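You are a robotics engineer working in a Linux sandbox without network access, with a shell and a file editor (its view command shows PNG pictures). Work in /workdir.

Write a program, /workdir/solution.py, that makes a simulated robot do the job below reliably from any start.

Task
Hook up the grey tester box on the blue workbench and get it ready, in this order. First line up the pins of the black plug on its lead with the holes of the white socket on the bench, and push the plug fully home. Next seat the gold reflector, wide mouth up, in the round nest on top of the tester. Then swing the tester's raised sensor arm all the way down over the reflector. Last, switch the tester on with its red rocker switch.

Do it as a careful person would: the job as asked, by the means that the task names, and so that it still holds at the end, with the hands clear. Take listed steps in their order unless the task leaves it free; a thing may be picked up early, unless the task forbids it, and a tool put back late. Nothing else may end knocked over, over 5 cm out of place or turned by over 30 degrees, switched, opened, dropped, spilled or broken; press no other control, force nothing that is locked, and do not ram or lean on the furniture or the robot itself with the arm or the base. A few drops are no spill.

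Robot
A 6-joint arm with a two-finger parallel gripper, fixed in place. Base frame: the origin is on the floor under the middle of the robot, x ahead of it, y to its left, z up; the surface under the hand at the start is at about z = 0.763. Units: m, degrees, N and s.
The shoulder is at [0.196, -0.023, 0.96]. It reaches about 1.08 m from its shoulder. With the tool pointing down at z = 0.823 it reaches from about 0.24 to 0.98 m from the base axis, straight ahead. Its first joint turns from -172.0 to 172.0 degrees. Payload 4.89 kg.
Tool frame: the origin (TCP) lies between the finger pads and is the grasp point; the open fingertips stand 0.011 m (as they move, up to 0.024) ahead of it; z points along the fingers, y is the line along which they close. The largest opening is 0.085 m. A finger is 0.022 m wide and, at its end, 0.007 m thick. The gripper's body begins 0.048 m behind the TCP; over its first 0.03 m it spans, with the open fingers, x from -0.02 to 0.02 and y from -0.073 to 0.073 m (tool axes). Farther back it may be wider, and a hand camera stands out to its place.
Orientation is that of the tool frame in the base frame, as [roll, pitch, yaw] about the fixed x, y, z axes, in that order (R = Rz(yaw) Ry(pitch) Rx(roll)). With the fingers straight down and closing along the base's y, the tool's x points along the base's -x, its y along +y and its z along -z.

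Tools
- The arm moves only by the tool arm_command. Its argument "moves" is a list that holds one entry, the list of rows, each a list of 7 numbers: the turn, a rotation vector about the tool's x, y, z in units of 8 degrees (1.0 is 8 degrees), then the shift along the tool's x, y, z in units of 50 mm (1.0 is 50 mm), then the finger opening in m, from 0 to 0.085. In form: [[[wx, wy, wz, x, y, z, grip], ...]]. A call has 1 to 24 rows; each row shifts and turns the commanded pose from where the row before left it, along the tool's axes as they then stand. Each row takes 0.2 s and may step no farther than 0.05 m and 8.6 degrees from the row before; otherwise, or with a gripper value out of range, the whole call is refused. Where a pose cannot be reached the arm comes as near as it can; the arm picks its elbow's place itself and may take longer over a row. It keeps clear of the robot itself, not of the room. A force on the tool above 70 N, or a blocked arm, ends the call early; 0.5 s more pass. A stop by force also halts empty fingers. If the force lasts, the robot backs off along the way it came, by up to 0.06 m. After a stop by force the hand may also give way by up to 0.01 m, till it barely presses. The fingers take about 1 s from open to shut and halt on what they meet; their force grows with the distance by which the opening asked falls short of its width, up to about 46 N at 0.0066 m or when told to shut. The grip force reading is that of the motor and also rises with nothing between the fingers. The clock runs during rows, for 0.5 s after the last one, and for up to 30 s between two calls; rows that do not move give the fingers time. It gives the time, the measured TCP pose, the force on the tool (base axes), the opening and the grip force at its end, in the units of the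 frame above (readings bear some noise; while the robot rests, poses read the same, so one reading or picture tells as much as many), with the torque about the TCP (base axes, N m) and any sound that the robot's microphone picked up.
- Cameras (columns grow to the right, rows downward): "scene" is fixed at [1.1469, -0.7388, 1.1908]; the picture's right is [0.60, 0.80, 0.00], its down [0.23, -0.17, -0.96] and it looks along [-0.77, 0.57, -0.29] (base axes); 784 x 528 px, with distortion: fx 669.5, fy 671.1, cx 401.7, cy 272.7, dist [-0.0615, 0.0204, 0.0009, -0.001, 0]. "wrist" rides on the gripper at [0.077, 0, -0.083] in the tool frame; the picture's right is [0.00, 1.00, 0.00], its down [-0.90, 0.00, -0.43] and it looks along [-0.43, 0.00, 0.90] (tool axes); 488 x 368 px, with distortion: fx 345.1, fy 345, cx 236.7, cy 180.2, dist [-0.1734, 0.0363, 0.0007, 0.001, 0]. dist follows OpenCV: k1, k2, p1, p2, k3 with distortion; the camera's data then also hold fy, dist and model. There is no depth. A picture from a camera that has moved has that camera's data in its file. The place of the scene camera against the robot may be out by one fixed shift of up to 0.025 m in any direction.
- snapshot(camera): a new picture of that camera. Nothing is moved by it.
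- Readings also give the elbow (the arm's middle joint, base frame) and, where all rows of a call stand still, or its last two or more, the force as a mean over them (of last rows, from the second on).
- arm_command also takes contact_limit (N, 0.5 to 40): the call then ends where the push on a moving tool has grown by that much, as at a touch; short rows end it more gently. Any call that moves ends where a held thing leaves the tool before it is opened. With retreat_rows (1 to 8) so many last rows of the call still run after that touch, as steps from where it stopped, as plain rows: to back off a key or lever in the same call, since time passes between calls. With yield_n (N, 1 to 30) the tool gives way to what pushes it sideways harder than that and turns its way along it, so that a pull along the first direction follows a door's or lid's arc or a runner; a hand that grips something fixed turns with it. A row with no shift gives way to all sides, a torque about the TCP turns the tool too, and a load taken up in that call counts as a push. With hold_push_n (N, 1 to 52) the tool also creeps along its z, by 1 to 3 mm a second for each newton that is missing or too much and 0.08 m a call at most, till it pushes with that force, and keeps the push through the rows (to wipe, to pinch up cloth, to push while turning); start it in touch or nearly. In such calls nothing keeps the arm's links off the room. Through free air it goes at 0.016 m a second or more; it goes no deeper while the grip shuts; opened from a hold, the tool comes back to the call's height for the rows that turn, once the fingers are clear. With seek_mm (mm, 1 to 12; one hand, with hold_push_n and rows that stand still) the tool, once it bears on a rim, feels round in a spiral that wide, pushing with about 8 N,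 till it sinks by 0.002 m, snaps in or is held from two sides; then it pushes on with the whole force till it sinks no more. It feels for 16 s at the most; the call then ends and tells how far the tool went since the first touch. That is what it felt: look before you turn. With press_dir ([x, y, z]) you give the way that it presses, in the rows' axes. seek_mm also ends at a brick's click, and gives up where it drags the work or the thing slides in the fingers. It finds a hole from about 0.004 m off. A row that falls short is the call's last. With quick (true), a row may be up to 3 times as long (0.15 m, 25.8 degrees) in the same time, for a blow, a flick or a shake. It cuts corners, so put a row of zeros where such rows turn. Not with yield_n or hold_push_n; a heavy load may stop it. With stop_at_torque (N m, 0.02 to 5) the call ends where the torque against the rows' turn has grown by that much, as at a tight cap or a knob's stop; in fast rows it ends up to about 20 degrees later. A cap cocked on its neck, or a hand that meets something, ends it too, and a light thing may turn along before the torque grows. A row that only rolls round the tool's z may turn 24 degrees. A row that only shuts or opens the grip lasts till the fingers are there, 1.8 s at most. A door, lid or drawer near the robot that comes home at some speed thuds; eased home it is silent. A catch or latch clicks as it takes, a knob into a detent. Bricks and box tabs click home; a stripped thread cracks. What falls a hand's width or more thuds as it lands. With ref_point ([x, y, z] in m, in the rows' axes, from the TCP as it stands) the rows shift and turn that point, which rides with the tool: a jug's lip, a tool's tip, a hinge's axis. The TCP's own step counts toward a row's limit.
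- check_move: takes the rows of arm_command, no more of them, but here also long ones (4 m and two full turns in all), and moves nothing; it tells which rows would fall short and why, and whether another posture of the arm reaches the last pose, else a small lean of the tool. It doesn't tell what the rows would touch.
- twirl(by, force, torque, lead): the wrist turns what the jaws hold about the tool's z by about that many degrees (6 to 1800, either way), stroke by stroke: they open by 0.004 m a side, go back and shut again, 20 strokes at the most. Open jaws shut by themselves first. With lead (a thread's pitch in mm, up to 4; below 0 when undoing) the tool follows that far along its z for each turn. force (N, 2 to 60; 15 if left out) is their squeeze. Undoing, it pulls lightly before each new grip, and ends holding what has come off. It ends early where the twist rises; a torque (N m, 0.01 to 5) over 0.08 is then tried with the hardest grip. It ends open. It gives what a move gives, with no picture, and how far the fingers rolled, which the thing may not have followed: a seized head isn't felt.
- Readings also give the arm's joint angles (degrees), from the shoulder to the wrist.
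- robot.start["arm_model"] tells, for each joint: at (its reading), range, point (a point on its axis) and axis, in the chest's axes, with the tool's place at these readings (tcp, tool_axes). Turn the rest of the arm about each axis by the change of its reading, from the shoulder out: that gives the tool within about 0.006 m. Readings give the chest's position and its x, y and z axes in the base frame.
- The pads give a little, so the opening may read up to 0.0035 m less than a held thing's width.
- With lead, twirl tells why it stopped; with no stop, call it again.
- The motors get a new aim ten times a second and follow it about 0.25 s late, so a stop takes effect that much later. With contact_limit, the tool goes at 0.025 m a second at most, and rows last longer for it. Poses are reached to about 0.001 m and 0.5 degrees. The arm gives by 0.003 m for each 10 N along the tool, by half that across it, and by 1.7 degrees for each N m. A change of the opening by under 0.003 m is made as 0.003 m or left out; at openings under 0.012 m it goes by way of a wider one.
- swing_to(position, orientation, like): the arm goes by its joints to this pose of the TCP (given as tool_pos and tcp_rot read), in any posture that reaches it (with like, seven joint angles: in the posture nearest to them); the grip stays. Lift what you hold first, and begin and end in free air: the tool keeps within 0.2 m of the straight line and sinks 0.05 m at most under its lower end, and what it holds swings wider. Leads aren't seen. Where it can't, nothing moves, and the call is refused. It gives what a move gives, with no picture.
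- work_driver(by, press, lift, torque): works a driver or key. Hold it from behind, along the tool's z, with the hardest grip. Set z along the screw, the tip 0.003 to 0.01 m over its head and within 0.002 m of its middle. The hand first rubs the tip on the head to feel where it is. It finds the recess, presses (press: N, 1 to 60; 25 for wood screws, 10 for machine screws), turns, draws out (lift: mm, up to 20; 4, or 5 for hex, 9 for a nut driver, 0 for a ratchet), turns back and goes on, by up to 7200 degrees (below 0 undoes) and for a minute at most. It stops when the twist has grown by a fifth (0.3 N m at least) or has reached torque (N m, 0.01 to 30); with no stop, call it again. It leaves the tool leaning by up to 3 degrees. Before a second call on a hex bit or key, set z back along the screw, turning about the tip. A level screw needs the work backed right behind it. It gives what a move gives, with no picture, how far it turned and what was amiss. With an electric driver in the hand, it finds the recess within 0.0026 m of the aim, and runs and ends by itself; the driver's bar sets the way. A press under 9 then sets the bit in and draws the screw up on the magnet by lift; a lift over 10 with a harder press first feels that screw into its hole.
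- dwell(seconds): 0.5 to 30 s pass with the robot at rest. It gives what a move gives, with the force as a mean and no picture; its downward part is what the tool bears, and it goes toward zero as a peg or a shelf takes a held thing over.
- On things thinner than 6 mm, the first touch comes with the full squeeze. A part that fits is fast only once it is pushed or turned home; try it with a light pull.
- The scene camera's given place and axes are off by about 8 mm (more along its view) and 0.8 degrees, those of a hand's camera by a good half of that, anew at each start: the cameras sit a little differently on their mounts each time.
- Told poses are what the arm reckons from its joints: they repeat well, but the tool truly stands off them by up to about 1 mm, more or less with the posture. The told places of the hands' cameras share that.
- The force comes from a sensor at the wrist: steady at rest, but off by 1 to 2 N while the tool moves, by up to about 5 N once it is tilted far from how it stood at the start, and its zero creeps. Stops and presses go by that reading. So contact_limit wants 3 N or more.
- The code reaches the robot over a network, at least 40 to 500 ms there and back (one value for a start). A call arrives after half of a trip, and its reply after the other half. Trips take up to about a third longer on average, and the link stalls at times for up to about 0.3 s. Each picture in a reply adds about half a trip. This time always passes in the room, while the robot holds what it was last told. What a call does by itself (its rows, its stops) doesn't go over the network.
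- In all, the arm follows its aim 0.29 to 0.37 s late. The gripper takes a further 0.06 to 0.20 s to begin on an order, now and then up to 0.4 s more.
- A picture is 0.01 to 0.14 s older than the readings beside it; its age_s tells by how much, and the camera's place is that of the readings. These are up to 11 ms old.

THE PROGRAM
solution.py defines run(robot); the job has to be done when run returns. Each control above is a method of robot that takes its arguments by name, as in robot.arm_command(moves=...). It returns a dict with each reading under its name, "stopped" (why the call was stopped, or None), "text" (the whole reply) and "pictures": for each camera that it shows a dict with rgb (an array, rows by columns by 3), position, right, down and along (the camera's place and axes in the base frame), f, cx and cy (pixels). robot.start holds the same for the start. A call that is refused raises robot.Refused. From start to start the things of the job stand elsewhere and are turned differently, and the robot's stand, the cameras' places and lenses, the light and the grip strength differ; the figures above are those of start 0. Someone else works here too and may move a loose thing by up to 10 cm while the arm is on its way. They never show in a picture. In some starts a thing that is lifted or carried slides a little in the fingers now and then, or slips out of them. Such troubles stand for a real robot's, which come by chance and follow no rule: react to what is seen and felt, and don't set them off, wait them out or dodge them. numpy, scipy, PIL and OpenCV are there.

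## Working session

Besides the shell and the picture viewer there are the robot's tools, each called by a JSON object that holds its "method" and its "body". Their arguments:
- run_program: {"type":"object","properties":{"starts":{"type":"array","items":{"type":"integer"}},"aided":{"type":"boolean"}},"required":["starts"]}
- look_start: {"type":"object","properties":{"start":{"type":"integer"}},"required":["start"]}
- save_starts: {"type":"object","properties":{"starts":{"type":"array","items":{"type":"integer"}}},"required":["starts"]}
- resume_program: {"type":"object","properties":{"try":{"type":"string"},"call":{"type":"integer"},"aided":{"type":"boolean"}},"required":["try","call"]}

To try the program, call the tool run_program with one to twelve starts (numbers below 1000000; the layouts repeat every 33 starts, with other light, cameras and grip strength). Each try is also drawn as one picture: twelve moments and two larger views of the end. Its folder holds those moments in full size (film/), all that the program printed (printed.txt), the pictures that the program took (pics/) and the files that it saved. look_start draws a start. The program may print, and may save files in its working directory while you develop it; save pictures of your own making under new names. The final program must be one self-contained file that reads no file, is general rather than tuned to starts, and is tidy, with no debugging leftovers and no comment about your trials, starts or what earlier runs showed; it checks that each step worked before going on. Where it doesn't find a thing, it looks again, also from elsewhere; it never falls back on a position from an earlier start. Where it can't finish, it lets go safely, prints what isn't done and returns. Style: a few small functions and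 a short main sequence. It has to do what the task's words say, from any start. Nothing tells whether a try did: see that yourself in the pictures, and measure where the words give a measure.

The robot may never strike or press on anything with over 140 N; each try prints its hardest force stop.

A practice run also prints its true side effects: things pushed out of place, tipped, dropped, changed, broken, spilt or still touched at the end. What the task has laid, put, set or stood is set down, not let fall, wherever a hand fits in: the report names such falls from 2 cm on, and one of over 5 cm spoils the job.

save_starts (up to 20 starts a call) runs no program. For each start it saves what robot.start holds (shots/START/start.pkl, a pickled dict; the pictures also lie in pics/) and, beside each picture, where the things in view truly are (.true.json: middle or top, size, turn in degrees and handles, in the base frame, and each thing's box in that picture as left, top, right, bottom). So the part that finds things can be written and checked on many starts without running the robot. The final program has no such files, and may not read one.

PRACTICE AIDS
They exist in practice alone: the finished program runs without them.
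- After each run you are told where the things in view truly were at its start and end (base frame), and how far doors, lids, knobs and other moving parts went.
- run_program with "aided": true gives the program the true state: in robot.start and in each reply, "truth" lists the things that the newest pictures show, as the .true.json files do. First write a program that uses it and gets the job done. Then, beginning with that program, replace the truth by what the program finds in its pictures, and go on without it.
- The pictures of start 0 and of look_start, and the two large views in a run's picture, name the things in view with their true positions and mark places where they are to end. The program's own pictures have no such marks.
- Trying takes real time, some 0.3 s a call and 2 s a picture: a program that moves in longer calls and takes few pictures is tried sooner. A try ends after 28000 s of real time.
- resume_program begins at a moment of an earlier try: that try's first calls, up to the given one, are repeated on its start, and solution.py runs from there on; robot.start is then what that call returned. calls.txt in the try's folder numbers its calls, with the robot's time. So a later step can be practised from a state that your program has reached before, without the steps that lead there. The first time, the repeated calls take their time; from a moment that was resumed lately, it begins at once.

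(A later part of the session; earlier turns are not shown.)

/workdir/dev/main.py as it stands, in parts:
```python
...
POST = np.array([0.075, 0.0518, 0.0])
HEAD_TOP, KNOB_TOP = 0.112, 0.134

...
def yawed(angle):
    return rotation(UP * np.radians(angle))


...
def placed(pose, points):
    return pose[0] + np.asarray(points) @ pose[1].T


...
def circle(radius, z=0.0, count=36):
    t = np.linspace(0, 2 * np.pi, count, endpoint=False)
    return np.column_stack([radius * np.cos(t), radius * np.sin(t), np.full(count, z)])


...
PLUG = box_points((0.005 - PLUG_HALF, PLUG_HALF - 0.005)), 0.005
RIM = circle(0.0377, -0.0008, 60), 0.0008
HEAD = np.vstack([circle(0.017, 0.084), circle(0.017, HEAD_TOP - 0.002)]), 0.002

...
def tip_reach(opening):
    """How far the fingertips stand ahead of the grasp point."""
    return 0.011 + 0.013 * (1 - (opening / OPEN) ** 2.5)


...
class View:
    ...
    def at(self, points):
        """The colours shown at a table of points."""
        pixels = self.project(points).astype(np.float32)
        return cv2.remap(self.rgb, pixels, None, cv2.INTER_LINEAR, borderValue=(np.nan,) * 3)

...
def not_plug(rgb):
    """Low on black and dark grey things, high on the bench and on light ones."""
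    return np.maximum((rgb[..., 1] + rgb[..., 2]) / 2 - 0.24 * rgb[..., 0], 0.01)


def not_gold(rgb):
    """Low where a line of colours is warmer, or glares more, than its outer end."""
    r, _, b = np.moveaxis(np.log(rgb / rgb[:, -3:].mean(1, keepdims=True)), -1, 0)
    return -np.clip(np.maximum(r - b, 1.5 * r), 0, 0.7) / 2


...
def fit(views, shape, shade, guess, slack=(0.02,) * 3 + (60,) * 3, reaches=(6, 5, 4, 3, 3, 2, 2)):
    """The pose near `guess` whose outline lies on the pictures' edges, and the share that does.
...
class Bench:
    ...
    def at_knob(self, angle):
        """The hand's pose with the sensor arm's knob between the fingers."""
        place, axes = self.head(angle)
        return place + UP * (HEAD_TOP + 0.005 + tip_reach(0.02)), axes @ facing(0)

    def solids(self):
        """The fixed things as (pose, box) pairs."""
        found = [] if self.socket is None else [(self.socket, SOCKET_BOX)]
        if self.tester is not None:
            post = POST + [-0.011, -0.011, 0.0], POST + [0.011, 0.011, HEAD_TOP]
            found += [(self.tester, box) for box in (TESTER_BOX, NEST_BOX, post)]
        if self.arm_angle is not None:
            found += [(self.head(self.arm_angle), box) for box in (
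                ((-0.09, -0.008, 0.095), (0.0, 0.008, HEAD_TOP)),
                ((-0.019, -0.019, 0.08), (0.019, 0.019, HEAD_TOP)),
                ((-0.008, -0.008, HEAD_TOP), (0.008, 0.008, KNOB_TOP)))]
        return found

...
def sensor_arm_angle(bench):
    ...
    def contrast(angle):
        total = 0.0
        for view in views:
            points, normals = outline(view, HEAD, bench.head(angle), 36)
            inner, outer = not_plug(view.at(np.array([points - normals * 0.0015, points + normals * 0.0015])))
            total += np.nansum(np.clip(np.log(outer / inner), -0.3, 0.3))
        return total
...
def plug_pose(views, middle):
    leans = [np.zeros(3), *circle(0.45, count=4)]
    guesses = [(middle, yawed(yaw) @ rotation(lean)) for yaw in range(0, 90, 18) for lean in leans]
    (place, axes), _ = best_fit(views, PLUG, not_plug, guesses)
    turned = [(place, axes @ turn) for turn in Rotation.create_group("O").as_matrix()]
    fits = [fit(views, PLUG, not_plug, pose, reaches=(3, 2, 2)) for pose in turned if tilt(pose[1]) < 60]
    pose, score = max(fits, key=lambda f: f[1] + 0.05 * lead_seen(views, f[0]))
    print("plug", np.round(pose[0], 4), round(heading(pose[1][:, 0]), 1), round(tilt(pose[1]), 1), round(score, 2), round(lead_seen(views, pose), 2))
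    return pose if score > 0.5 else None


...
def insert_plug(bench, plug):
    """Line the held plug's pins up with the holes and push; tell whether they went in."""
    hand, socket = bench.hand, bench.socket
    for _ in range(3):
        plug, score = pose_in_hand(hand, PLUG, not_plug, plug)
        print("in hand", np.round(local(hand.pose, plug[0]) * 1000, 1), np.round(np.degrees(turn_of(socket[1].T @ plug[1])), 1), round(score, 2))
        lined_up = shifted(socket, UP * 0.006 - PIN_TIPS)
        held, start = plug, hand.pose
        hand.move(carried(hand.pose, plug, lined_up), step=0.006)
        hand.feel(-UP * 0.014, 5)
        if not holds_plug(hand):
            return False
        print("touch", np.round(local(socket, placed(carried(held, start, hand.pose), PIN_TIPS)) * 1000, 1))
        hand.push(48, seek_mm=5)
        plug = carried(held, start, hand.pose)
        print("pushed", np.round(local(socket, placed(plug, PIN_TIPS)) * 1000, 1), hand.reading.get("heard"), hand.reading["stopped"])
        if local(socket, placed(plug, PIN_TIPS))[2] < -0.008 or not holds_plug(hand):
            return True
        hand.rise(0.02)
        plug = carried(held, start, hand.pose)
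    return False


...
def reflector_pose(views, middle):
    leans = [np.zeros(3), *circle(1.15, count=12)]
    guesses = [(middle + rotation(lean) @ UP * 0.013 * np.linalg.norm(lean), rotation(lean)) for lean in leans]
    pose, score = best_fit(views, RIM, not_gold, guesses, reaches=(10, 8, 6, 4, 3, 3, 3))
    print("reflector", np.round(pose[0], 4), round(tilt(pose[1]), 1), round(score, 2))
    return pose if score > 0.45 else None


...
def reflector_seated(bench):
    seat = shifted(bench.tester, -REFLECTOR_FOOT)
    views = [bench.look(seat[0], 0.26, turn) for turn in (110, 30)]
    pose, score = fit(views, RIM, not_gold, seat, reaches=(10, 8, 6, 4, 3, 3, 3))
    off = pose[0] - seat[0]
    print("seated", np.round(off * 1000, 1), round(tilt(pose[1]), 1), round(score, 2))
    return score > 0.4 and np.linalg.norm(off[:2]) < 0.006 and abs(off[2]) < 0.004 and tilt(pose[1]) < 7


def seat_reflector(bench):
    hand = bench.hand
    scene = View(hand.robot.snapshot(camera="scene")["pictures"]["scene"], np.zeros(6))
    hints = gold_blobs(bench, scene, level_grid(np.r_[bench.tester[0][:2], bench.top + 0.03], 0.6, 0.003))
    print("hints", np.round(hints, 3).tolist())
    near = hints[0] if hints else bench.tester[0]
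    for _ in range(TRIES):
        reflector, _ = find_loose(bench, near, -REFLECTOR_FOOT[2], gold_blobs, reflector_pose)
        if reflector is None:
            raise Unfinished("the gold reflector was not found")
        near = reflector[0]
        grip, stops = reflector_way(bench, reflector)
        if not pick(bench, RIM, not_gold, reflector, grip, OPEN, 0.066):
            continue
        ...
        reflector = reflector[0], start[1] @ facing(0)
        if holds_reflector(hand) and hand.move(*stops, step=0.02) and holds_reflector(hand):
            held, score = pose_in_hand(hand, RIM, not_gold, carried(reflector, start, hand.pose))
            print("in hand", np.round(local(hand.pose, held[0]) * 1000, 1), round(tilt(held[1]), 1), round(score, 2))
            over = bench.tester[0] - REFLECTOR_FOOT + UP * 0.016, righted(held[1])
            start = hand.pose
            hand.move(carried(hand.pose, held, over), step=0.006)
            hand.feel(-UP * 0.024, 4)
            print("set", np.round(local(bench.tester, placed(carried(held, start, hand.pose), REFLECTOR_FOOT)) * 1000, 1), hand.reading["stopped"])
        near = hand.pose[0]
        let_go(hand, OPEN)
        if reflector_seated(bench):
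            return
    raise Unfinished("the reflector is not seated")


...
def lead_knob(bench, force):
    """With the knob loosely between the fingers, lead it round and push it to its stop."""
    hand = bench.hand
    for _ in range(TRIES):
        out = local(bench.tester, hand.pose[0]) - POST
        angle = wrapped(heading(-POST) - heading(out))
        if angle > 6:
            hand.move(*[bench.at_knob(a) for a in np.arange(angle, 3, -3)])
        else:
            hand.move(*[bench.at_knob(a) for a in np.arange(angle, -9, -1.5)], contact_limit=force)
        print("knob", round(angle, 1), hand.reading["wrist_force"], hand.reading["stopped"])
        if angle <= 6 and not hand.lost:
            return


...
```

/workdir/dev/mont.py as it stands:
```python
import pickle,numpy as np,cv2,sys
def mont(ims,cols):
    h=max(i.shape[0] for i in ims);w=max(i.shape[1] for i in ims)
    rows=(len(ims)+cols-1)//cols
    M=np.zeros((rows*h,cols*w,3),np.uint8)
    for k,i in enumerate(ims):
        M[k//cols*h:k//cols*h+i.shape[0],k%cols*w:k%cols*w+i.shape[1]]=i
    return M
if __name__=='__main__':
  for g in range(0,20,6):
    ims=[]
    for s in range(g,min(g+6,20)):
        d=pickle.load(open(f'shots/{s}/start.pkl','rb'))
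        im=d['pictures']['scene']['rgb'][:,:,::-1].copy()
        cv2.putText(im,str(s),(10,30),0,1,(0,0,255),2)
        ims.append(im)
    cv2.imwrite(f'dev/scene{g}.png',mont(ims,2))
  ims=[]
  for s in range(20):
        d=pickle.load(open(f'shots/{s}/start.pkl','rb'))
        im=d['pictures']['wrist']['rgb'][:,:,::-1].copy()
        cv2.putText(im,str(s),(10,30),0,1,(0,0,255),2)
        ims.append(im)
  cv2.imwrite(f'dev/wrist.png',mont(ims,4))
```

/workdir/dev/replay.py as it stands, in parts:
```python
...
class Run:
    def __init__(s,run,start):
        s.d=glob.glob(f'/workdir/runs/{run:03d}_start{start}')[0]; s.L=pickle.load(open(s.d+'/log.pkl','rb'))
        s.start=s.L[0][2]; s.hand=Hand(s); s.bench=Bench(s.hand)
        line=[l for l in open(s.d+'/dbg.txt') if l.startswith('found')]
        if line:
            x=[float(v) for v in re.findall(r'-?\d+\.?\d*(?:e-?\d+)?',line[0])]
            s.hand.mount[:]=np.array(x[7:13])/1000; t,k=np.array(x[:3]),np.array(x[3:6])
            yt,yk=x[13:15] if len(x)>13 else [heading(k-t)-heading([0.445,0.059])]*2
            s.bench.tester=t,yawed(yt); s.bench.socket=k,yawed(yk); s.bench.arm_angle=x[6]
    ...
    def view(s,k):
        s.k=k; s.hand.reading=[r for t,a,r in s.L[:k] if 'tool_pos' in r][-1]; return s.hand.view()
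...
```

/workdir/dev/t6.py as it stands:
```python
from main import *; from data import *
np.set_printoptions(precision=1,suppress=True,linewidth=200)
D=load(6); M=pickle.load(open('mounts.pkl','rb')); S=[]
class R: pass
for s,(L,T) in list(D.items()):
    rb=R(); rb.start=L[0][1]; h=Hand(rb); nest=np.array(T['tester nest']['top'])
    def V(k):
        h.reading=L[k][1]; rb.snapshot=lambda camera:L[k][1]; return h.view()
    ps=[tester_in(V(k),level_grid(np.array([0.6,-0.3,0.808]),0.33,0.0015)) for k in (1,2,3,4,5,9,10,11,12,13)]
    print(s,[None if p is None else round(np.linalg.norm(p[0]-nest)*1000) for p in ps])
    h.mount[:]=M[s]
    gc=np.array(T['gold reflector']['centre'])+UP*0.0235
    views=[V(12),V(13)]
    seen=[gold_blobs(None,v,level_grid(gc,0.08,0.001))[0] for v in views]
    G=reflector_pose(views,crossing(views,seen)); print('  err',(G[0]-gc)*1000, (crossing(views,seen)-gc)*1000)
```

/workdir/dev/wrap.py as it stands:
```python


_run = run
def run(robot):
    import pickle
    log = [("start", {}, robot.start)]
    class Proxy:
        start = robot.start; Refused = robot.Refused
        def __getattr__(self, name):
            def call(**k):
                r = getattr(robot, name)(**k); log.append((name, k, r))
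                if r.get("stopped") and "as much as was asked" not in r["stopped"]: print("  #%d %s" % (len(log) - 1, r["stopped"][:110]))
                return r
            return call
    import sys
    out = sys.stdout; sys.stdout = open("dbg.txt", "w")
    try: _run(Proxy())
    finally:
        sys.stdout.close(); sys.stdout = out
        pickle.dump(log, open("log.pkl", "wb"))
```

```bash
cd /workdir; python - <<'EOF'
s=open('dev/main.py').read()
def rep(a,b,n=1):
    global s
    assert s.count(a)>=1,a
    s=s.replace(a,b)
rep('HEAD_TOP, KNOB_TOP = 0.112, 0.134','HEAD_TOP, KNOB_TOP = 0.116, 0.137')
rep('HEAD = np.vstack([circle(0.017, 0.084), circle(0.017, HEAD_TOP - 0.002)]), 0.002','HEAD = np.vstack([circle(0.016, 0.094), circle(0.016, HEAD_TOP - 0.002)]), 0.002')
rep('RIM = circle(0.0377, -0.0008, 60), 0.0008','RIM = circle(0.0374, -0.0008, 60), 0.0008')
rep('np.maximum(r - b, 1.5 * r), 0, 0.7) / 2','np.maximum(r - b, 2 * r), 0, 0.45) / 2')
rep('inner, outer = not_plug(view.at(np.array([points - normals * 0.0015, points + normals * 0.0015])))','inner, outer = view.at(np.array([points - normals * 0.0015, points + normals * 0.0015]))[..., 1]')
rep('((-0.019, -0.019, 0.08), (0.019, 0.019, HEAD_TOP))','((-0.018, -0.018, 0.09), (0.018, 0.018, HEAD_TOP))')
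rep('HEAD_TOP + 0.005 + tip_reach(0.02)','HEAD_TOP + 0.004 + tip_reach(0.02)')
rep('for turn in (110, 30)]\n    pose, score = fit(views, RIM','for turn in (110, 30, -70)]\n    pose, score = fit(views, RIM')
rep('near = hints[0] if hints else bench.tester[0]','near = min(hints + [placed(bench.tester, [0, 0.5, 0])], key=lambda p: np.linalg.norm(p - placed(bench.tester, [0, 0.2, 0])))')
rep('return pose if score > 0.45 else None','return pose if score > 0.5 else None')
rep('np.arange(angle, 3, -3)','np.arange(angle, 1, -3)')
rep('hand.reading.get("heard"), hand.reading["stopped"])','hand.reading.get("heard"))')
rep(', 1), hand.reading["stopped"])',', 1))')
rep('hand.reading["wrist_force"], hand.reading["stopped"])','hand.reading["wrist_force"])')
open('dev/main.py','w').write(s)
s=open('dev/wrap.py').read()
rep('"as much as was asked" not in r["stopped"]','"as much as was asked" not in r["stopped"] and "sank and bears" not in r["stopped"]')
rep('                return r\n','                if r.get("heard") and r["heard"]!="snap": print("  #%d heard %s" % (len(log) - 1, r["heard"]))\n                return r\n')
rep('    import sys\n','''    import sys, builtins
    globals()["print"] = lambda *a: builtins.print("%3d" % (len(log) - 1), *a)
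''')
open('dev/wrap.py','w').write(s)
s=open('dev/replay.py').read()
rep("if l.startswith('found')]","if 'found [' in l]; line=[l[l.index('found'):] for l in line]")
open('dev/replay.py','w').write(s)
EOF
cat dev/main.py dev/wrap.py > solution.py; cd dev; python t6.py | grep -v None | paste - -
```

```text
reflector [ 0.2 -0.3  0.8] 4.2 0.76	  err [ 0.3 -0.2 -1.4] [-1.8  0.8 16.7]
reflector [ 0.2 -0.5  0.8] 2.6 0.84	  err [-0.6  0.6  1.4] [-0.3  0.9 15.6]
reflector [ 0.5 -0.3  0.8] 3.1 0.78	  err [-0.6  0.1  1. ] [ 0.5  1.5 15. ]
reflector [ 0.3 -0.4  0.8] 4.2 0.65	  err [-1.4 -1.4  1.7] [-1.3  0.1 15.1]
reflector [ 0.5 -0.1  0.8] 3.0 0.78	  err [ 0.1 -0.  -0.7] [ 1.1  0.3 13.2]
reflector [ 0.4 -0.3  0.8] 5.3 0.67	  err [-1.2 -0.2  2.9] [-0.8  0.7 17.2]
reflector [ 0.2 -0.4  0.8] 4.3 0.78	  err [-1.  -0.4  0.6] [-3.3  1.3 17.4]
reflector [ 0.4 -0.1  0.8] 2.8 0.77	  err [ 0.1 -0.9  1. ] [-1.   0.3 18.1]
reflector [ 0.2 -0.4  0.8] 3.2 0.79	  err [-0.3 -0.2  2.7] [ 0.6  0.1 15.1]
reflector [ 0.3 -0.5  0.8] 3.5 0.66	  err [-1.4 -0.   1.6] [ 0.3  1.  13.2]
reflector [ 0.4 -0.2  0.8] 3.9 0.69	  err [-1.  -1.   1.3] [-0.1  0.3 12.9]
reflector [ 0.2 -0.3  0.8] 2.5 0.82	  err [-0.6 -0.6  1.4] [ 0.8  0.2 13.2]
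```

{"method": "run_program", "body": {"starts": [7,8,9,10,11,12,13,14,15,16]}}

```text
start 7: the program ran to its end; ended at 210 s after 103 calls; force stops 0; side effects: none; picture: runs/009_start7/film.png
truly, at the start (base frame, m): tester plug middle [0.599, -0.269, 0.783], turned -82.0 degrees; socket middle [0.835, -0.133, 0.791], turned 46.0 degrees; gold reflector middle [0.187, -0.355, 0.783], turned -5.0 degrees; tester nest top [0.571, -0.496, 0.805], turned 46.0 degrees; sensor arm middle [0.531, -0.362, 0.913], turned to 120.0 degrees (shut 0.0, open 120.0); power switch middle [0.666, -0.483, 0.81], turned to -12.0 degrees (shut -12.0, open 12.0)
truly, at the end (base frame, m): tester plug middle [0.835, -0.132, 0.807], turned 46.0 degrees; socket middle [0.835, -0.133, 0.791], turned 46.0 degrees; gold reflector middle [0.572, -0.495, 0.828], turned 28.0 degrees; tester nest top [0.571, -0.496, 0.805], turned 46.0 degrees; sensor arm middle [0.575, -0.475, 0.913], turned to -0.0 degrees (shut 0.0, open 120.0); power switch middle [0.667, -0.484, 0.81], turned to 12.0 degrees (shut -12.0, open 12.0); test button middle [0.695, -0.453, 0.809], slid to -0.0 (shut 0.0, open 0.003); ink pad middle [0.767, -0.559, 0.768], turned 46.0 degrees; tester lead middle [0.704, -0.23, 0.796]; count button middle [0.88, -0.436, 0.799], slid to -0.0 (shut 0.0, open 0.003); frosted lens middle [0.463, -0.61, 0.765], turned 46.0 degrees; reset button middle [0.905, -0.409, 0.799], slid to -0.0 (shut 0.0, open 0.003); rubber stamp middle [0.887, -0.534, 0.799], turned 46.0 degrees; black lens tray middle [0.432, -0.578, 0.769], turned 43.0 degrees; frosted lens middle [0.402, -0.546, 0.765], turned 46.0 degrees; bagged clear lens middle [0.571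, -0.785, 0.774], turned 131.0 degrees
truly, parts that move: sensor arm turns from 0 (shut) to 120 (open) degrees: 120 at the start, -0 to 120 on the way, -0 at the end; power switch turns from -12 (shut) to 12 (open) degrees: -12 at the start, -12 to 12 on the way, 12 at the end; test button slides from 0 (shut) to 3 (open) mm: -0 at the start, -0 to -0 on the way, -0 at the end; count button slides from 0 (shut) to 3 (open) mm: -0 at the start, -0 to -0 on the way, -0 at the end; reset button slides from 0 (shut) to 3 (open) mm: -0 at the start, -0 to -0 on the way, -0 at the end; bench scale tare button slides from 0 (shut) to 2 (open) mm: -0 at the start, -0 to -0 on the way, -0 at the end

start 8: the program ran to its end; ended at 578 s after 304 calls; force stops 0; side effects: none; picture: runs/009_start8/film.png
truly, at the start (base frame, m): tester plug middle [0.945, -0.129, 0.79], turned -25.0 degrees; socket middle [0.848, -0.092, 0.797], turned 45.0 degrees; gold reflector middle [0.387, -0.117, 0.79], turned -164.0 degrees; tester nest top [0.575, -0.448, 0.811], turned 45.0 degrees; sensor arm middle [0.538, -0.314, 0.919], turned to 120.0 degrees (shut 0.0, open 120.0); power switch middle [0.67, -0.437, 0.817], turned to -12.0 degrees (shut -12.0, open 12.0)
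truly, at the end (base frame, m): tester plug middle [0.846, -0.093, 0.827], turned 45.0 degrees; socket middle [0.848, -0.092, 0.797], turned 45.0 degrees; gold reflector middle [0.387, -0.117, 0.79], turned -164.0 degrees; tester nest top [0.575, -0.448, 0.811], turned 45.0 degrees; sensor arm middle [0.538, -0.314, 0.919], turned to 120.0 degrees (shut 0.0, open 120.0); power switch middle [0.67, -0.437, 0.817], turned to -12.0 degrees (shut -12.0, open 12.0); job card middle [1.003, -0.064, 0.767], turned 133.0 degrees; tester lead middle [0.778, -0.232, 0.797]; bench scale middle [1.01, -0.255, 0.775], turned 41.0 degrees
truly, parts that move: sensor arm turns from 0 (shut) to 120 (open) degrees: 120 at the start, 120 to 120 on the way, 120 at the end; power switch turns from -12 (shut) to 12 (open) degrees: -12 at the start, -12 to -12 on the way, -12 at the end; test button slides from 0 (shut) to 3 (open) mm: -0 at the start, -0 to -0 on the way, -0 at the end; count button slides from 0 (shut) to 3 (open) mm: -0 at the start, -0 to -0 on the way, -0 at the end; reset button slides from 0 (shut) to 3 (open) mm: -0 at the start, -0 to -0 on the way, -0 at the end; bench scale tare button slides from 0 (shut) to 2 (open) mm: -0 at the start, -0 to -0 on the way, -0 at the end; right flap of the packing carton turns from -90 (shut) to 120 (open) degrees: 102.1 at the start, 102.1 to 102.1 on the way, 102.1 at the end; back flap of the packing carton turns from -90 (shut) to 120 (open) degrees: 20 at the start, 20 to 20 on the way, 20 at the end

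start 9: the program ran to its end; ended at 219 s after 102 calls; force stops 0; side effects: none; picture: runs/009_start9/film.png
truly, at the start (base frame, m): tester plug middle [0.767, -0.189, 0.78], turned 47.0 degrees; socket middle [0.818, -0.124, 0.787], turned 48.0 degrees; gold reflector middle [0.176, -0.421, 0.779], turned 37.0 degrees; tester nest top [0.567, -0.496, 0.801], turned 48.0 degrees; sensor arm middle [0.522, -0.363, 0.908], turned to 120.0 degrees (shut 0.0, open 120.0); power switch middle [0.661, -0.479, 0.806], turned to -12.0 degrees (shut -12.0, open 12.0); tester lead middle [0.655, -0.253, 0.768]
truly, at the end (base frame, m): tester plug middle [0.818, -0.124, 0.803], turned 48.0 degrees; socket middle [0.818, -0.124, 0.787], turned 48.0 degrees; gold reflector middle [0.567, -0.495, 0.824], turned 62.0 degrees; tester nest top [0.567, -0.496, 0.801], turned 48.0 degrees; sensor arm middle [0.569, -0.474, 0.908], turned to -0.0 degrees (shut 0.0, open 120.0); power switch middle [0.662, -0.48, 0.806], turned to 12.0 degrees (shut -12.0, open 12.0); test button middle [0.689, -0.449, 0.805], slid to -0.0 (shut 0.0, open 0.003); ink pad middle [0.765, -0.552, 0.764], turned 48.0 degrees; tester lead middle [0.696, -0.231, 0.779]; count button middle [0.874, -0.425, 0.795], slid to -0.0 (shut 0.0, open 0.003); frosted lens middle [0.462, -0.613, 0.761], turned 48.0 degrees; rubber stamp middle [0.883, -0.524, 0.795], turned 48.0 degrees; black lens tray middle [0.43, -0.581, 0.765], turned 45.0 degrees; frosted lens middle [0.399, -0.551, 0.761], turned 48.0 degrees; bagged clear lens middle [0.575, -0.785, 0.77], turned 133.0 degrees; lens bag middle [0.558, -0.785, 0.766]
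truly, parts that move: sensor arm turns from 0 (shut) to 120 (open) degrees: 120 at the start, -0 to 120 on the way, -0 at the end; power switch turns from -12 (shut) to 12 (open) degrees: -12 at the start, -12 to 12 on the way, 12 at the end; test button slides from 0 (shut) to 3 (open) mm: -0 at the start, -0 to -0 on the way, -0 at the end; count button slides from 0 (shut) to 3 (open) mm: -0 at the start, -0 to -0 on the way, -0 at the end; reset button slides from 0 (shut) to 3 (open) mm: -0 at the start, -0 to -0 on the way, -0 at the end; bench scale tare button slides from 0 (shut) to 2 (open) mm: -0 at the start, -0 to -0 on the way, -0 at the end

start 10: the program ran to its end; ended at 206 s after 105 calls; force stops 0; side effects: none; picture: runs/009_start10/film.png
truly, at the start (base frame, m): tester plug middle [0.582, -0.322, 0.793], turned -170.0 degrees; socket middle [0.807, -0.212, 0.8], turned 42.0 degrees; gold reflector middle [0.253, -0.525, 0.792], turned 138.0 degrees; tester nest top [0.515, -0.553, 0.814], turned 42.0 degrees; sensor arm middle [0.486, -0.416, 0.921], turned to 120.0 degrees (shut 0.0, open 120.0); power switch middle [0.611, -0.547, 0.819], turned to -12.0 degrees (shut -12.0, open 12.0); frosted lens middle [0.343, -0.589, 0.774], turned 42.0 degrees
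truly, at the end (base frame, m): tester plug middle [0.807, -0.211, 0.816], turned 42.0 degrees; socket middle [0.807, -0.212, 0.8], turned 42.0 degrees; gold reflector middle [0.515, -0.554, 0.837], turned 167.0 degrees; tester nest top [0.515, -0.553, 0.814], turned 42.0 degrees; sensor arm middle [0.52, -0.532, 0.921], turned to -0.0 degrees (shut 0.0, open 120.0); power switch middle [0.612, -0.548, 0.819], turned to 12.0 degrees (shut -12.0, open 12.0); test button middle [0.643, -0.52, 0.818], slid to -0.0 (shut 0.0, open 0.003); ink pad middle [0.706, -0.631, 0.777], turned 42.0 degrees; tester lead middle [0.676, -0.306, 0.789]; count button middle [0.828, -0.517, 0.808], slid to -0.0 (shut 0.0, open 0.003); frosted lens middle [0.398, -0.658, 0.774], turned 42.0 degrees; reset button middle [0.855, -0.493, 0.808], slid to -0.0 (shut 0.0, open 0.003); rubber stamp middle [0.827, -0.616, 0.808], turned 42.0 degrees; black lens tray middle [0.37, -0.623, 0.778], turned 39.0 degrees; frosted lens middle [0.343, -0.589, 0.774], turned 42.0 degrees; bagged clear lens middle [0.491, -0.841, 0.783], turned 127.0 degrees
truly, parts that move: sensor arm turns from 0 (shut) to 120 (open) degrees: 120 at the start, -0 to 120 on the way, -0 at the end; power switch turns from -12 (shut) to 12 (open) degrees: -12 at the start, -12 to 12 on the way, 12 at the end; test button slides from 0 (shut) to 3 (open) mm: -0 at the start, -0 to -0 on the way, -0 at the end; count button slides from 0 (shut) to 3 (open) mm: -0 at the start, -0 to -0 on the way, -0 at the end; reset button slides from 0 (shut) to 3 (open) mm: -0 at the start, -0 to -0 on the way, -0 at the end; bench scale tare button slides from 0 (shut) to 2 (open) mm: -0 at the start, -0 to -0 on the way, -0 at the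 end

start 11: the program ran to its end; ended at 193 s after 103 calls; force stops 0; side effects: none; picture: runs/009_start11/film.png
truly, at the start (base frame, m): tester plug middle [0.698, -0.226, 0.789], turned 45.0 degrees; socket middle [0.826, -0.079, 0.796], turned 47.0 degrees; gold reflector middle [0.347, -0.139, 0.788], turned -129.0 degrees; tester nest top [0.566, -0.445, 0.81], turned 47.0 degrees; sensor arm middle [0.524, -0.311, 0.918], turned to 120.0 degrees (shut 0.0, open 120.0); power switch middle [0.66, -0.43, 0.815], turned to -12.0 degrees (shut -12.0, open 12.0); reflector middle [0.313, -0.6, 0.792], turned -141.0 degrees; reflector middle [0.252, -0.67, 0.792], turned -117.0 degrees; reflector middle [0.196, -0.734, 0.792], turned 110.0 degrees; reflector middle [0.374, -0.663, 0.792], turned -177.0 degrees; grey work tray middle [0.288, -0.699, 0.78], turned 49.0 degrees; reflector middle [0.321, -0.725, 0.792], turned 76.0 degrees; frosted lens middle [0.397, -0.497, 0.77], turned 47.0 degrees; reflector middle [0.26, -0.795, 0.792], turned -129.0 degrees; black lens tray middle [0.427, -0.527, 0.774], turned 44.0 degrees; frosted lens middle [0.459, -0.56, 0.77], turned 47.0 degrees
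truly, at the end (base frame, m): tester plug middle [0.826, -0.079, 0.813], turned 47.0 degrees; socket middle [0.826, -0.079, 0.796], turned 47.0 degrees; gold reflector middle [0.566, -0.446, 0.833], turned -99.0 degrees; tester nest top [0.566, -0.445, 0.81], turned 47.0 degrees; sensor arm middle [0.569, -0.423, 0.918], turned to -0.0 degrees (shut 0.0, open 120.0); power switch middle [0.661, -0.431, 0.815], turned to 12.0 degrees (shut -12.0, open 12.0); test button middle [0.69, -0.4, 0.814], slid to -0.0 (shut 0.0, open 0.003); ink pad middle [0.763, -0.505, 0.773], turned 47.0 degrees; tester lead middle [0.702, -0.181, 0.786]; count button middle [0.874, -0.381, 0.804], slid to -0.0 (shut 0.0, open 0.003); frosted lens middle [0.459, -0.56, 0.77], turned 47.0 degrees; rubber stamp middle [0.882, -0.48, 0.804], turned 47.0 degrees; black lens tray middle [0.427, -0.527, 0.774], turned 44.0 degrees; frosted lens middle [0.397, -0.497, 0.77], turned 47.0 degrees; bagged clear lens middle [0.568, -0.734, 0.779], turned 132.0 degrees; lens bag middle [0.551, -0.734, 0.775]
truly, parts that move: sensor arm turns from 0 (shut) to 120 (open) degrees: 120 at the start, -0 to 120 on the way, -0 at the end; power switch turns from -12 (shut) to 12 (open) degrees: -12 at the start, -12 to 12 on the way, 12 at the end; test button slides from 0 (shut) to 3 (open) mm: -0 at the start, -0 to -0 on the way, -0 at the end; reset button slides from 0 (shut) to 3 (open) mm: -0 at the start, -0 to -0 on the way, -0 at the end; count button slides from 0 (shut) to 3 (open) mm: -0 at the start, -0 to -0 on the way, -0 at the end; bench scale tare button slides from 0 (shut) to 2 (open) mm: -0 at the start, -0 to -0 on the way, -0 at the end

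start 12: the program ran to its end; ended at 184 s after 101 calls; force stops 0; side effects: none; picture: runs/009_start12/film.png
truly, at the start (base frame, m): tester plug middle [0.646, -0.307, 0.785], turned 95.0 degrees; socket middle [0.826, -0.207, 0.791], turned 43.0 degrees; gold reflector middle [0.305, -0.278, 0.784], turned -47.0 degrees; sensor arm middle [0.509, -0.418, 0.913], turned to 120.0 degrees (shut 0.0, open 120.0); power switch middle [0.637, -0.547, 0.811], turned to -12.0 degrees (shut -12.0, open 12.0)
truly, at the end (base frame, m): tester plug middle [0.826, -0.207, 0.808], turned 43.0 degrees; socket middle [0.826, -0.207, 0.791], turned 43.0 degrees; gold reflector middle [0.541, -0.556, 0.829], turned -49.0 degrees; sensor arm middle [0.546, -0.533, 0.913], turned to -0.0 degrees (shut 0.0, open 120.0); power switch middle [0.638, -0.548, 0.811], turned to 12.0 degrees (shut -12.0, open 12.0); test button middle [0.668, -0.518, 0.809], slid to -0.0 (shut 0.0, open 0.003); ink pad middle [0.734, -0.628, 0.768], turned 43.0 degrees; tester lead middle [0.698, -0.303, 0.78]; count button middle [0.853, -0.512, 0.799], slid to -0.0 (shut 0.0, open 0.003); frosted lens middle [0.427, -0.662, 0.765], turned 43.0 degrees; reset button middle [0.88, -0.487, 0.799], slid to -0.0 (shut 0.0, open 0.003); rubber stamp middle [0.854, -0.611, 0.799], turned 43.0 degrees; black lens tray middle [0.397, -0.627, 0.769], turned 40.0 degrees; frosted lens middle [0.37, -0.594, 0.765], turned 43.0 degrees; bagged clear lens middle [0.524, -0.843, 0.775], turned 128.0 degrees; lens bag middle [0.507, -0.841, 0.77]
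truly, parts that move: sensor arm turns from 0 (shut) to 120 (open) degrees: 120 at the start, -0 to 120 on the way, -0 at the end; power switch turns from -12 (shut) to 12 (open) degrees: -12 at the start, -12 to 12 on the way, 12 at the end; test button slides from 0 (shut) to 3 (open) mm: -0 at the start, -0 to -0 on the way, -0 at the end; count button slides from 0 (shut) to 3 (open) mm: -0 at the start, -0 to -0 on the way, -0 at the end; reset button slides from 0 (shut) to 3 (open) mm: -0 at the start, -0 to -0 on the way, -0 at the end; bench scale tare button slides from 0 (shut) to 2 (open) mm: -0 at the start, -0 to -0 on the way, -0 at the end

start 13: the program ran to its end; ended at 227 s after 113 calls; force stops 0; side effects: none; picture: runs/009_start13/film.png
truly, at the start (base frame, m): tester plug middle [0.765, -0.247, 0.786], turned -21.0 degrees; socket middle [0.87, -0.071, 0.793], turned 51.0 degrees; gold reflector middle [0.3, -0.26, 0.785], turned 117.0 degrees; tester nest top [0.636, -0.454, 0.807], turned 51.0 degrees; sensor arm middle [0.585, -0.324, 0.915], turned to 120.0 degrees (shut 0.0, open 120.0); power switch middle [0.729, -0.433, 0.812], turned to -12.0 degrees (shut -12.0, open 12.0)
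truly, at the end (base frame, m): tester plug middle [0.871, -0.071, 0.81], turned 51.0 degrees; socket middle [0.87, -0.071, 0.793], turned 51.0 degrees; gold reflector middle [0.635, -0.456, 0.83], turned 116.0 degrees; tester nest top [0.636, -0.454, 0.807], turned 51.0 degrees; sensor arm middle [0.637, -0.432, 0.915], turned to -0.0 degrees (shut 0.0, open 120.0); power switch middle [0.73, -0.434, 0.812], turned to 12.0 degrees (shut -12.0, open 12.0); test button middle [0.756, -0.401, 0.811], slid to -0.0 (shut 0.0, open 0.003); ink pad middle [0.836, -0.501, 0.77], turned 51.0 degrees; tester lead middle [0.751, -0.18, 0.788]; count button middle [0.939, -0.37, 0.801], slid to -0.0 (shut 0.0, open 0.003); frosted lens middle [0.536, -0.576, 0.767], turned 51.0 degrees; reset button middle [0.962, -0.342, 0.801], slid to -0.0 (shut 0.0, open 0.003); rubber stamp middle [0.953, -0.468, 0.801], turned 51.0 degrees; black lens tray middle [0.503, -0.546, 0.771], turned 48.0 degrees; frosted lens middle [0.471, -0.517, 0.767], turned 51.0 degrees; bagged clear lens middle [0.657, -0.742, 0.776], turned 136.0 degrees
truly, parts that move: sensor arm turns from 0 (shut) to 120 (open) degrees: 120 at the start, -0 to 120 on the way, -0 at the end; power switch turns from -12 (shut) to 12 (open) degrees: -12 at the start, -12 to 12 on the way, 12 at the end; test button slides from 0 (shut) to 3 (open) mm: -0 at the start, -0 to -0 on the way, -0 at the end; count button slides from 0 (shut) to 3 (open) mm: -0 at the start, -0 to -0 on the way, -0 at the end; reset button slides from 0 (shut) to 3 (open) mm: -0 at the start, -0 to -0 on the way, -0 at the end; bench scale tare button slides from 0 (shut) to 2 (open) mm: -0 at the start, -0 to -0 on the way, -0 at the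 end

start 14: the program ran to its end; ended at 220 s after 106 calls; force stops 0; side effects: none; picture: runs/009_start14/film.png
truly, at the start (base frame, m): tester plug middle [0.758, -0.354, 0.788], turned -142.0 degrees; socket middle [0.864, -0.182, 0.794], turned 41.0 degrees; gold reflector middle [0.372, -0.205, 0.787], turned -80.0 degrees; tester nest top [0.566, -0.517, 0.808], turned 41.0 degrees; sensor arm middle [0.54, -0.38, 0.916], turned to 120.0 degrees (shut 0.0, open 120.0); power switch middle [0.662, -0.513, 0.814], turned to -12.0 degrees (shut -12.0, open 12.0); tester lead middle [0.735, -0.303, 0.777]; test button middle [0.694, -0.486, 0.812], slid to -0.0 (shut 0.0, open 0.003); frosted lens middle [0.393, -0.55, 0.768], turned 41.0 degrees
truly, at the end (base frame, m): tester plug middle [0.864, -0.182, 0.811], turned 41.0 degrees; socket middle [0.864, -0.182, 0.794], turned 41.0 degrees; gold reflector middle [0.565, -0.519, 0.832], turned -79.0 degrees; tester nest top [0.566, -0.517, 0.808], turned 41.0 degrees; sensor arm middle [0.572, -0.496, 0.916], turned to -0.0 degrees (shut 0.0, open 120.0); power switch middle [0.663, -0.514, 0.814], turned to 12.0 degrees (shut -12.0, open 12.0); test button middle [0.694, -0.486, 0.812], slid to -0.0 (shut 0.0, open 0.003); ink pad middle [0.755, -0.599, 0.771], turned 41.0 degrees; tester lead middle [0.729, -0.266, 0.788]; count button middle [0.88, -0.488, 0.802], slid to -0.0 (shut 0.0, open 0.003); frosted lens middle [0.447, -0.619, 0.768], turned 41.0 degrees; reset button middle [0.907, -0.464, 0.802], slid to -0.0 (shut 0.0, open 0.003); rubber stamp middle [0.876, -0.587, 0.802], turned 41.0 degrees; black lens tray middle [0.419, -0.584, 0.772], turned 38.0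 degrees; frosted lens middle [0.393, -0.55, 0.768], turned 41.0 degrees; lens bag middle [0.52, -0.802, 0.773]
truly, parts that move: sensor arm turns from 0 (shut) to 120 (open) degrees: 120 at the start, -0 to 120 on the way, -0 at the end; power switch turns from -12 (shut) to 12 (open) degrees: -12 at the start, -12 to 12 on the way, 12 at the end; test button slides from 0 (shut) to 3 (open) mm: -0 at the start, -0 to -0 on the way, -0 at the end; count button slides from 0 (shut) to 3 (open) mm: -0 at the start, -0 to -0 on the way, -0 at the end; reset button slides from 0 (shut) to 3 (open) mm: -0 at the start, -0 to -0 on the way, -0 at the end; bench scale tare button slides from 0 (shut) to 2 (open) mm: -0 at the start, -0 to -0 on the way, -0 at the end

start 15: the program ran to its end; ended at 208 s after 109 calls; force stops 0; side effects: none; picture: runs/009_start15/film.png
truly, at the start (base frame, m): tester plug middle [0.785, -0.266, 0.775], turned 56.0 degrees; socket middle [0.826, -0.111, 0.782], turned 50.0 degrees; gold reflector middle [0.249, -0.29, 0.774], turned -116.0 degrees; tester nest top [0.583, -0.489, 0.796], turned 50.0 degrees; sensor arm middle [0.535, -0.357, 0.903], turned to 120.0 degrees (shut 0.0, open 120.0); power switch middle [0.677, -0.47, 0.801], turned to -12.0 degrees (shut -12.0, open 12.0); frosted lens middle [0.417, -0.548, 0.756], turned 50.0 degrees; black lens tray middle [0.448, -0.578, 0.759], turned 47.0 degrees; tester lead middle [0.688, -0.273, 0.763]; frosted lens middle [0.481, -0.608, 0.756], turned 50.0 degrees; test button middle [0.704, -0.438, 0.8], slid to -0.0 (shut 0.0, open 0.003)
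truly, at the end (base frame, m): tester plug middle [0.826, -0.111, 0.798], turned 50.0 degrees; socket middle [0.826, -0.111, 0.782], turned 50.0 degrees; gold reflector middle [0.583, -0.49, 0.819], turned -87.0 degrees; tester nest top [0.583, -0.489, 0.796], turned 50.0 degrees; sensor arm middle [0.585, -0.467, 0.903], turned to -0.0 degrees (shut 0.0, open 120.0); power switch middle [0.678, -0.471, 0.801], turned to 12.0 degrees (shut -12.0, open 12.0); test button middle [0.704, -0.438, 0.8], slid to -0.0 (shut 0.0, open 0.003); ink pad middle [0.782, -0.54, 0.759], turned 50.0 degrees; tester lead middle [0.707, -0.222, 0.77]; count button middle [0.888, -0.411, 0.79], slid to -0.0 (shut 0.0, open 0.003); reset button middle [0.911, -0.383, 0.79], slid to -0.0 (shut 0.0, open 0.003); frosted lens middle [0.481, -0.608, 0.756], turned 50.0 degrees; rubber stamp middle [0.9, -0.509, 0.789], turned 50.0 degrees; black lens tray middle [0.448, -0.578, 0.759], turned 47.0 degrees; frosted lens middle [0.417, -0.548, 0.756], turned 50.0 degrees; bench scale middle [1.001, -0.26, 0.759], turned 46.0 degrees
truly, parts that move: sensor arm turns from 0 (shut) to 120 (open) degrees: 120 at the start, -0 to 120 on the way, -0 at the end; power switch turns from -12 (shut) to 12 (open) degrees: -12 at the start, -12 to 12 on the way, 12 at the end; test button slides from 0 (shut) to 3 (open) mm: -0 at the start, -0 to -0 on the way, -0 at the end; count button slides from 0 (shut) to 3 (open) mm: -0 at the start, -0 to -0 on the way, -0 at the end; reset button slides from 0 (shut) to 3 (open) mm: -0 at the start, -0 to -0 on the way, -0 at the end; bench scale tare button slides from 0 (shut) to 2 (open) mm: -0 at the start, -0 to -0 on the way, -0 at the end

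start 16: the program ran to its end; ended at 222 s after 106 calls; force stops 0; side effects: none; picture: runs/009_start16/film.png
truly, at the start (base frame, m): tester plug middle [0.717, -0.121, 0.791], turned -82.0 degrees; socket middle [0.868, -0.014, 0.797], turned 51.0 degrees; gold reflector middle [0.419, -0.12, 0.79], turned 130.0 degrees; tester nest top [0.634, -0.398, 0.811], turned 51.0 degrees; sensor arm middle [0.584, -0.268, 0.919], turned to 120.0 degrees (shut 0.0, open 120.0); power switch middle [0.728, -0.377, 0.817], turned to -12.0 degrees (shut -12.0, open 12.0); frosted lens middle [0.47, -0.462, 0.772], turned 51.0 degrees; reflector middle [0.393, -0.571, 0.794], turned -137.0 degrees; black lens tray middle [0.502, -0.49, 0.775], turned 48.0 degrees; frosted lens middle [0.536, -0.52, 0.772], turned 51.0 degrees; reflector middle [0.337, -0.644, 0.794], turned -113.0 degrees
truly, at the end (base frame, m): tester plug middle [0.868, -0.015, 0.814], turned 51.0 degrees; socket middle [0.868, -0.014, 0.797], turned 51.0 degrees; gold reflector middle [0.634, -0.399, 0.835], turned -171.0 degrees; tester nest top [0.634, -0.398, 0.811], turned 51.0 degrees; sensor arm middle [0.636, -0.377, 0.919], turned to -0.0 degrees (shut 0.0, open 120.0); power switch middle [0.729, -0.378, 0.817], turned to 12.0 degrees (shut -12.0, open 12.0); test button middle [0.755, -0.345, 0.816], slid to -0.0 (shut 0.0, open 0.003); ink pad middle [0.835, -0.445, 0.774], turned 51.0 degrees; tester lead middle [0.745, -0.125, 0.796]; count button middle [0.937, -0.313, 0.806], slid to -0.0 (shut 0.0, open 0.003); frosted lens middle [0.536, -0.52, 0.772], turned 51.0 degrees; rubber stamp middle [0.952, -0.411, 0.805], turned 51.0 degrees; black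 lens tray middle [0.502, -0.49, 0.775], turned 48.0 degrees; frosted lens middle [0.47, -0.462, 0.772], turned 51.0 degrees; bagged clear lens middle [0.657, -0.686, 0.781], turned 136.0 degrees; lens bag middle [0.64, -0.687, 0.777]
truly, parts that move: sensor arm turns from 0 (shut) to 120 (open) degrees: 120 at the start, -0 to 120 on the way, -0 at the end; power switch turns from -12 (shut) to 12 (open) degrees: -12 at the start, -12 to 12 on the way, 12 at the end; test button slides from 0 (shut) to 3 (open) mm: -0 at the start, -0 to -0 on the way, -0 at the end; count button slides from 0 (shut) to 3 (open) mm: -0 at the start, -0 to -0 on the way, -0 at the end; reset button slides from 0 (shut) to 3 (open) mm: -0 at the start, -0 to -0 on the way, -0 at the end; bench scale tare button slides from 0 (shut) to 2 (open) mm: -0 at the start, -0 to -0 on the way, -0 at the end
```

```bash
cd /workdir; echo "== 8"; cut -c1-150 runs/009_start8/dbg.txt | head -70; for s in 7 9 10 11 12 13 14 15 16; do echo "== $s"; cut -c1-130 runs/009_start$s/dbg.txt | grep  '#\|in hand\|seated\|Not\| plug\| reflector\|touch'; done
```

```text
== 8
 20 found [ 0.5749 -0.4487  0.8117] [ 0.8478 -0.0918  0.809 ] 119.5 [ 4.76 -6.33 -2.16 -1.2   3.12  6.3 ] 44.72 44.58
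 29 plug [ 0.9443 -0.1316  0.7993] -26.5 11.0 0.66 3.25
 29 grip -71 71 [67, 68, 69, 68, 69, 70, 2, 3, 4, 2, 3, 4]
 32 recheck [ 0.5  0.3 -0. ] 0.88
 34 width 0.0364
 36 in hand [-3.  -0.2 16.4] [ 0.2 -5.7 -0.5] 0.5
 38 touch [-0.8 -0.7  0.7]
 39 pushed [-1.9 -0.2 -2.2] None
 41 in hand [-2.2 -0.3 15.4] [-1.9 -7.3 -0.5] 0.53
 43 touch [-0.6 -0.6 -0.1]
 44 pushed [-0.7 -1.  -0.8] None
 46 in hand [-6.5 -0.2 17.6] [  3.1 -26.9   1.7] 0.95
 48 touch [ 0.7 -0.   0.5]
 49 pushed [-3.4 -0.6 -6.8] None
 52   #52 stopped in row 6: the arm was blocked; the commanded pose is now the measured one
 57 gap [-3.   0.3 12.7] 0.84 5.4
 66 plug [0.9862 0.0792 0.7632] -136.1 15.9 0.21 0.63
 74 plug [ 0.7571 -0.455   0.7683] 42.6 35.8 0.37 -0.23
 95 plug [0.7835 0.2105 0.1686] -29.0 11.6 0.2 0.08
109 plug [ 0.3851 -0.1162  0.6861] 51.2 26.0 0.16 -0.76
138 plug [ 0.3902 -0.107   0.7229] 107.3 29.1 0.23 -0.21
151 plug [0.7231 0.2073 0.408 ] -135.0 7.4 0.21 -0.35
159 plug [ 0.393  -0.1186  0.6752] 144.9 38.1 0.18 1.07
165 plug [ 0.2586 -0.5829  0.8669] 138.2 11.7 0.21 1.34
172 plug [ 0.7569 -0.4549  0.7693] 47.0 40.1 0.36 -0.29
181 plug [0.3867 0.1668 0.8867] 113.7 27.7 0.09 -0.15
187 plug [0.3498 0.1352 0.9226] 50.4 5.7 0.11 0.7
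194 plug [0.7975 0.2113 0.1856] -22.4 10.6 0.19 -0.13
202 plug [ 0.4029 -0.4508  0.7813] -137.5 11.4 0.39 -0.15
214 plug [ 0.1504 -0.7271  0.7874] 30.3 53.7 0.27 -0.13
223 plug [0.6967 0.2154 0.5166] 91.0 2.4 0.19 0.08
229 plug [0.7372 0.2316 0.4884] 130.7 31.2 0.2 -0.21
272 plug [ 0.1485 -0.7289  0.7802] -32.6 27.3 0.32 -0.37
280 plug [ 0.2617 -0.8284  0.7897] -42.7 3.9 0.4 0.39
287 plug [ 0.3144 -0.5575  0.7918] 138.0 21.7 0.34 2.75
296 plug [0.9745 0.0371 0.8425] 135.1 13.2 0.2 -0.51
302 plug [0.9049 0.0079 1.0305] -106.9 26.9 0.16 -0.1
304 Not done: the plug was not found
== 7
 33 plug [ 0.5961 -0.2703  0.7926] -81.9 16.3 0.78 5.71
 40 in hand [ 3.4 -0.1 13.3] [5.9 1.8 1.9] 0.64
 42 touch [-0.3  0.1  0.3]
 59 reflector [ 0.1859 -0.3544  0.8082] 3.3 0.66
 68 in hand [-0.9 -0.1 -3.5] 1.6 0.5
 78 seated [ 0.9  0.9 -0.1] 1.9 0.67
== 9
 33 plug [ 0.768  -0.1895  0.7904] 47.2 1.3 0.9 6.34
 40 in hand [-0.7  0.7 11.4] [ 0.  -1.7  0.2] 0.94
 42 touch [-0.6 -0.5 -6.2]
 59 reflector [ 0.1766 -0.4205  0.805 ] 2.8 0.7
 68 in hand [ 1.2 -0.7 -3.5] 0.9 0.58
 78 seated [-0.6  1.3 -0.3] 1.6 0.67
== 10
 35 plug [ 0.5812 -0.3168  0.8009] -169.7 32.6 0.76 2.36
 43 in hand [-0.7 -0.1  9.8] [-0.   0.8  0.6] 0.89
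 45 touch [-0.2 -0.1 -5.5]
 62 reflector [ 0.2521 -0.5239  0.8172] 4.7 0.64
 70 in hand [-1.5  0.4 -0.3] 0.6 0.67
 80 seated [-1.  -0.9  0. ] 2.2 0.63
== 11
 35 plug [ 0.6988 -0.2274  0.7996] 45.1 4.1 0.9 6.31
 42 in hand [ 0.7  0.3 11. ] [-0.3  0.8  0.1] 0.93
 44 touch [-0.3  0.  -6. ]
 61 reflector [ 0.3459 -0.1389  0.8142] 4.6 0.69
 69 in hand [-1.   0.2 -0.7] 1.3 0.7
 79 seated [-0.4 -0.4  0.2] 2.9 0.61
== 12
 31 plug [ 0.6469 -0.3073  0.7957] 95.7 0.3 0.93 6.66
 38 in hand [ 0.4  0.2 11.1] [ 0.3 -0.9  0.7] 0.93
 40 touch [ 0.4 -0.1 -5.3]
 57 reflector [ 0.3057 -0.2775  0.8101] 3.6 0.7
 66 in hand [-1.5 -0.1 -0.3] 2.7 0.56
 76 seated [-0.4 -1.5 -0.7] 1.5 0.69
== 13
 43 plug [ 0.7645 -0.2479  0.7973] -20.8 2.7 0.92 6.1
 50 in hand [ 0.5 -0.2 11.1] [ 0.3 -0.6 -0.5] 0.89
 52 touch [-0.1 -0.5 -5.8]
 69 reflector [ 0.3    -0.26    0.8111] 2.8 0.67
 78 in hand [-0.5 -0.  -1.3] 0.5 0.71
 88 seated [-0.3 -1.6 -0. ] 1.9 0.68
== 14
 29 plug [ 0.7214 -0.551   0.8166] -44.4 57.3 0.18 -0.38
 35 plug [ 0.7582 -0.3541  0.7984] -141.5 0.9 0.85 6.18
 43 in hand [-0.1 -0.1 13. ] [-0.1 -1.3 -0.3] 0.9
 45 touch [-0.1 -0.  -6.3]
 62 reflector [ 0.3713 -0.205   0.8129] 4.5 0.65
 71 in hand [-1.7 -0.5 -0.5] 0.9 0.69
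 81 seated [-1.4 -1.2 -0.5] 2.8 0.63
== 15
 29 plug [ 0.7855 -0.2645  0.7857] 56.2 1.6 0.92 6.3
 36 in hand [-0.3  0.  21.8] [ -0.1 -18.2  -1. ] 0.89
 38 touch [ 0.1  0.6 -5.9]
 65 reflector [ 0.249  -0.2877  0.8002] 3.5 0.62
 74 in hand [ 0.5 -0.1 -0.4] 0.3 0.76
 84 seated [ 0.4 -1.2 -0. ] 1.2 0.72
== 16
 37 plug [ 0.717  -0.1201  0.8004] -82.0 2.8 0.92 5.12
 44 in hand [-0.2  0.1 18. ] [ 0.2 -5.1 -0.8] 0.9
 46 touch [ 1.1 -0.1 -5.4]
 63 reflector [ 0.4188 -0.1194  0.8137] 4.0 0.71
 71 in hand [-2.  -0.5 -0.6] 1.1 0.73
 81 seated [-0.1 -1.1  0.4] 1.2 0.72
```

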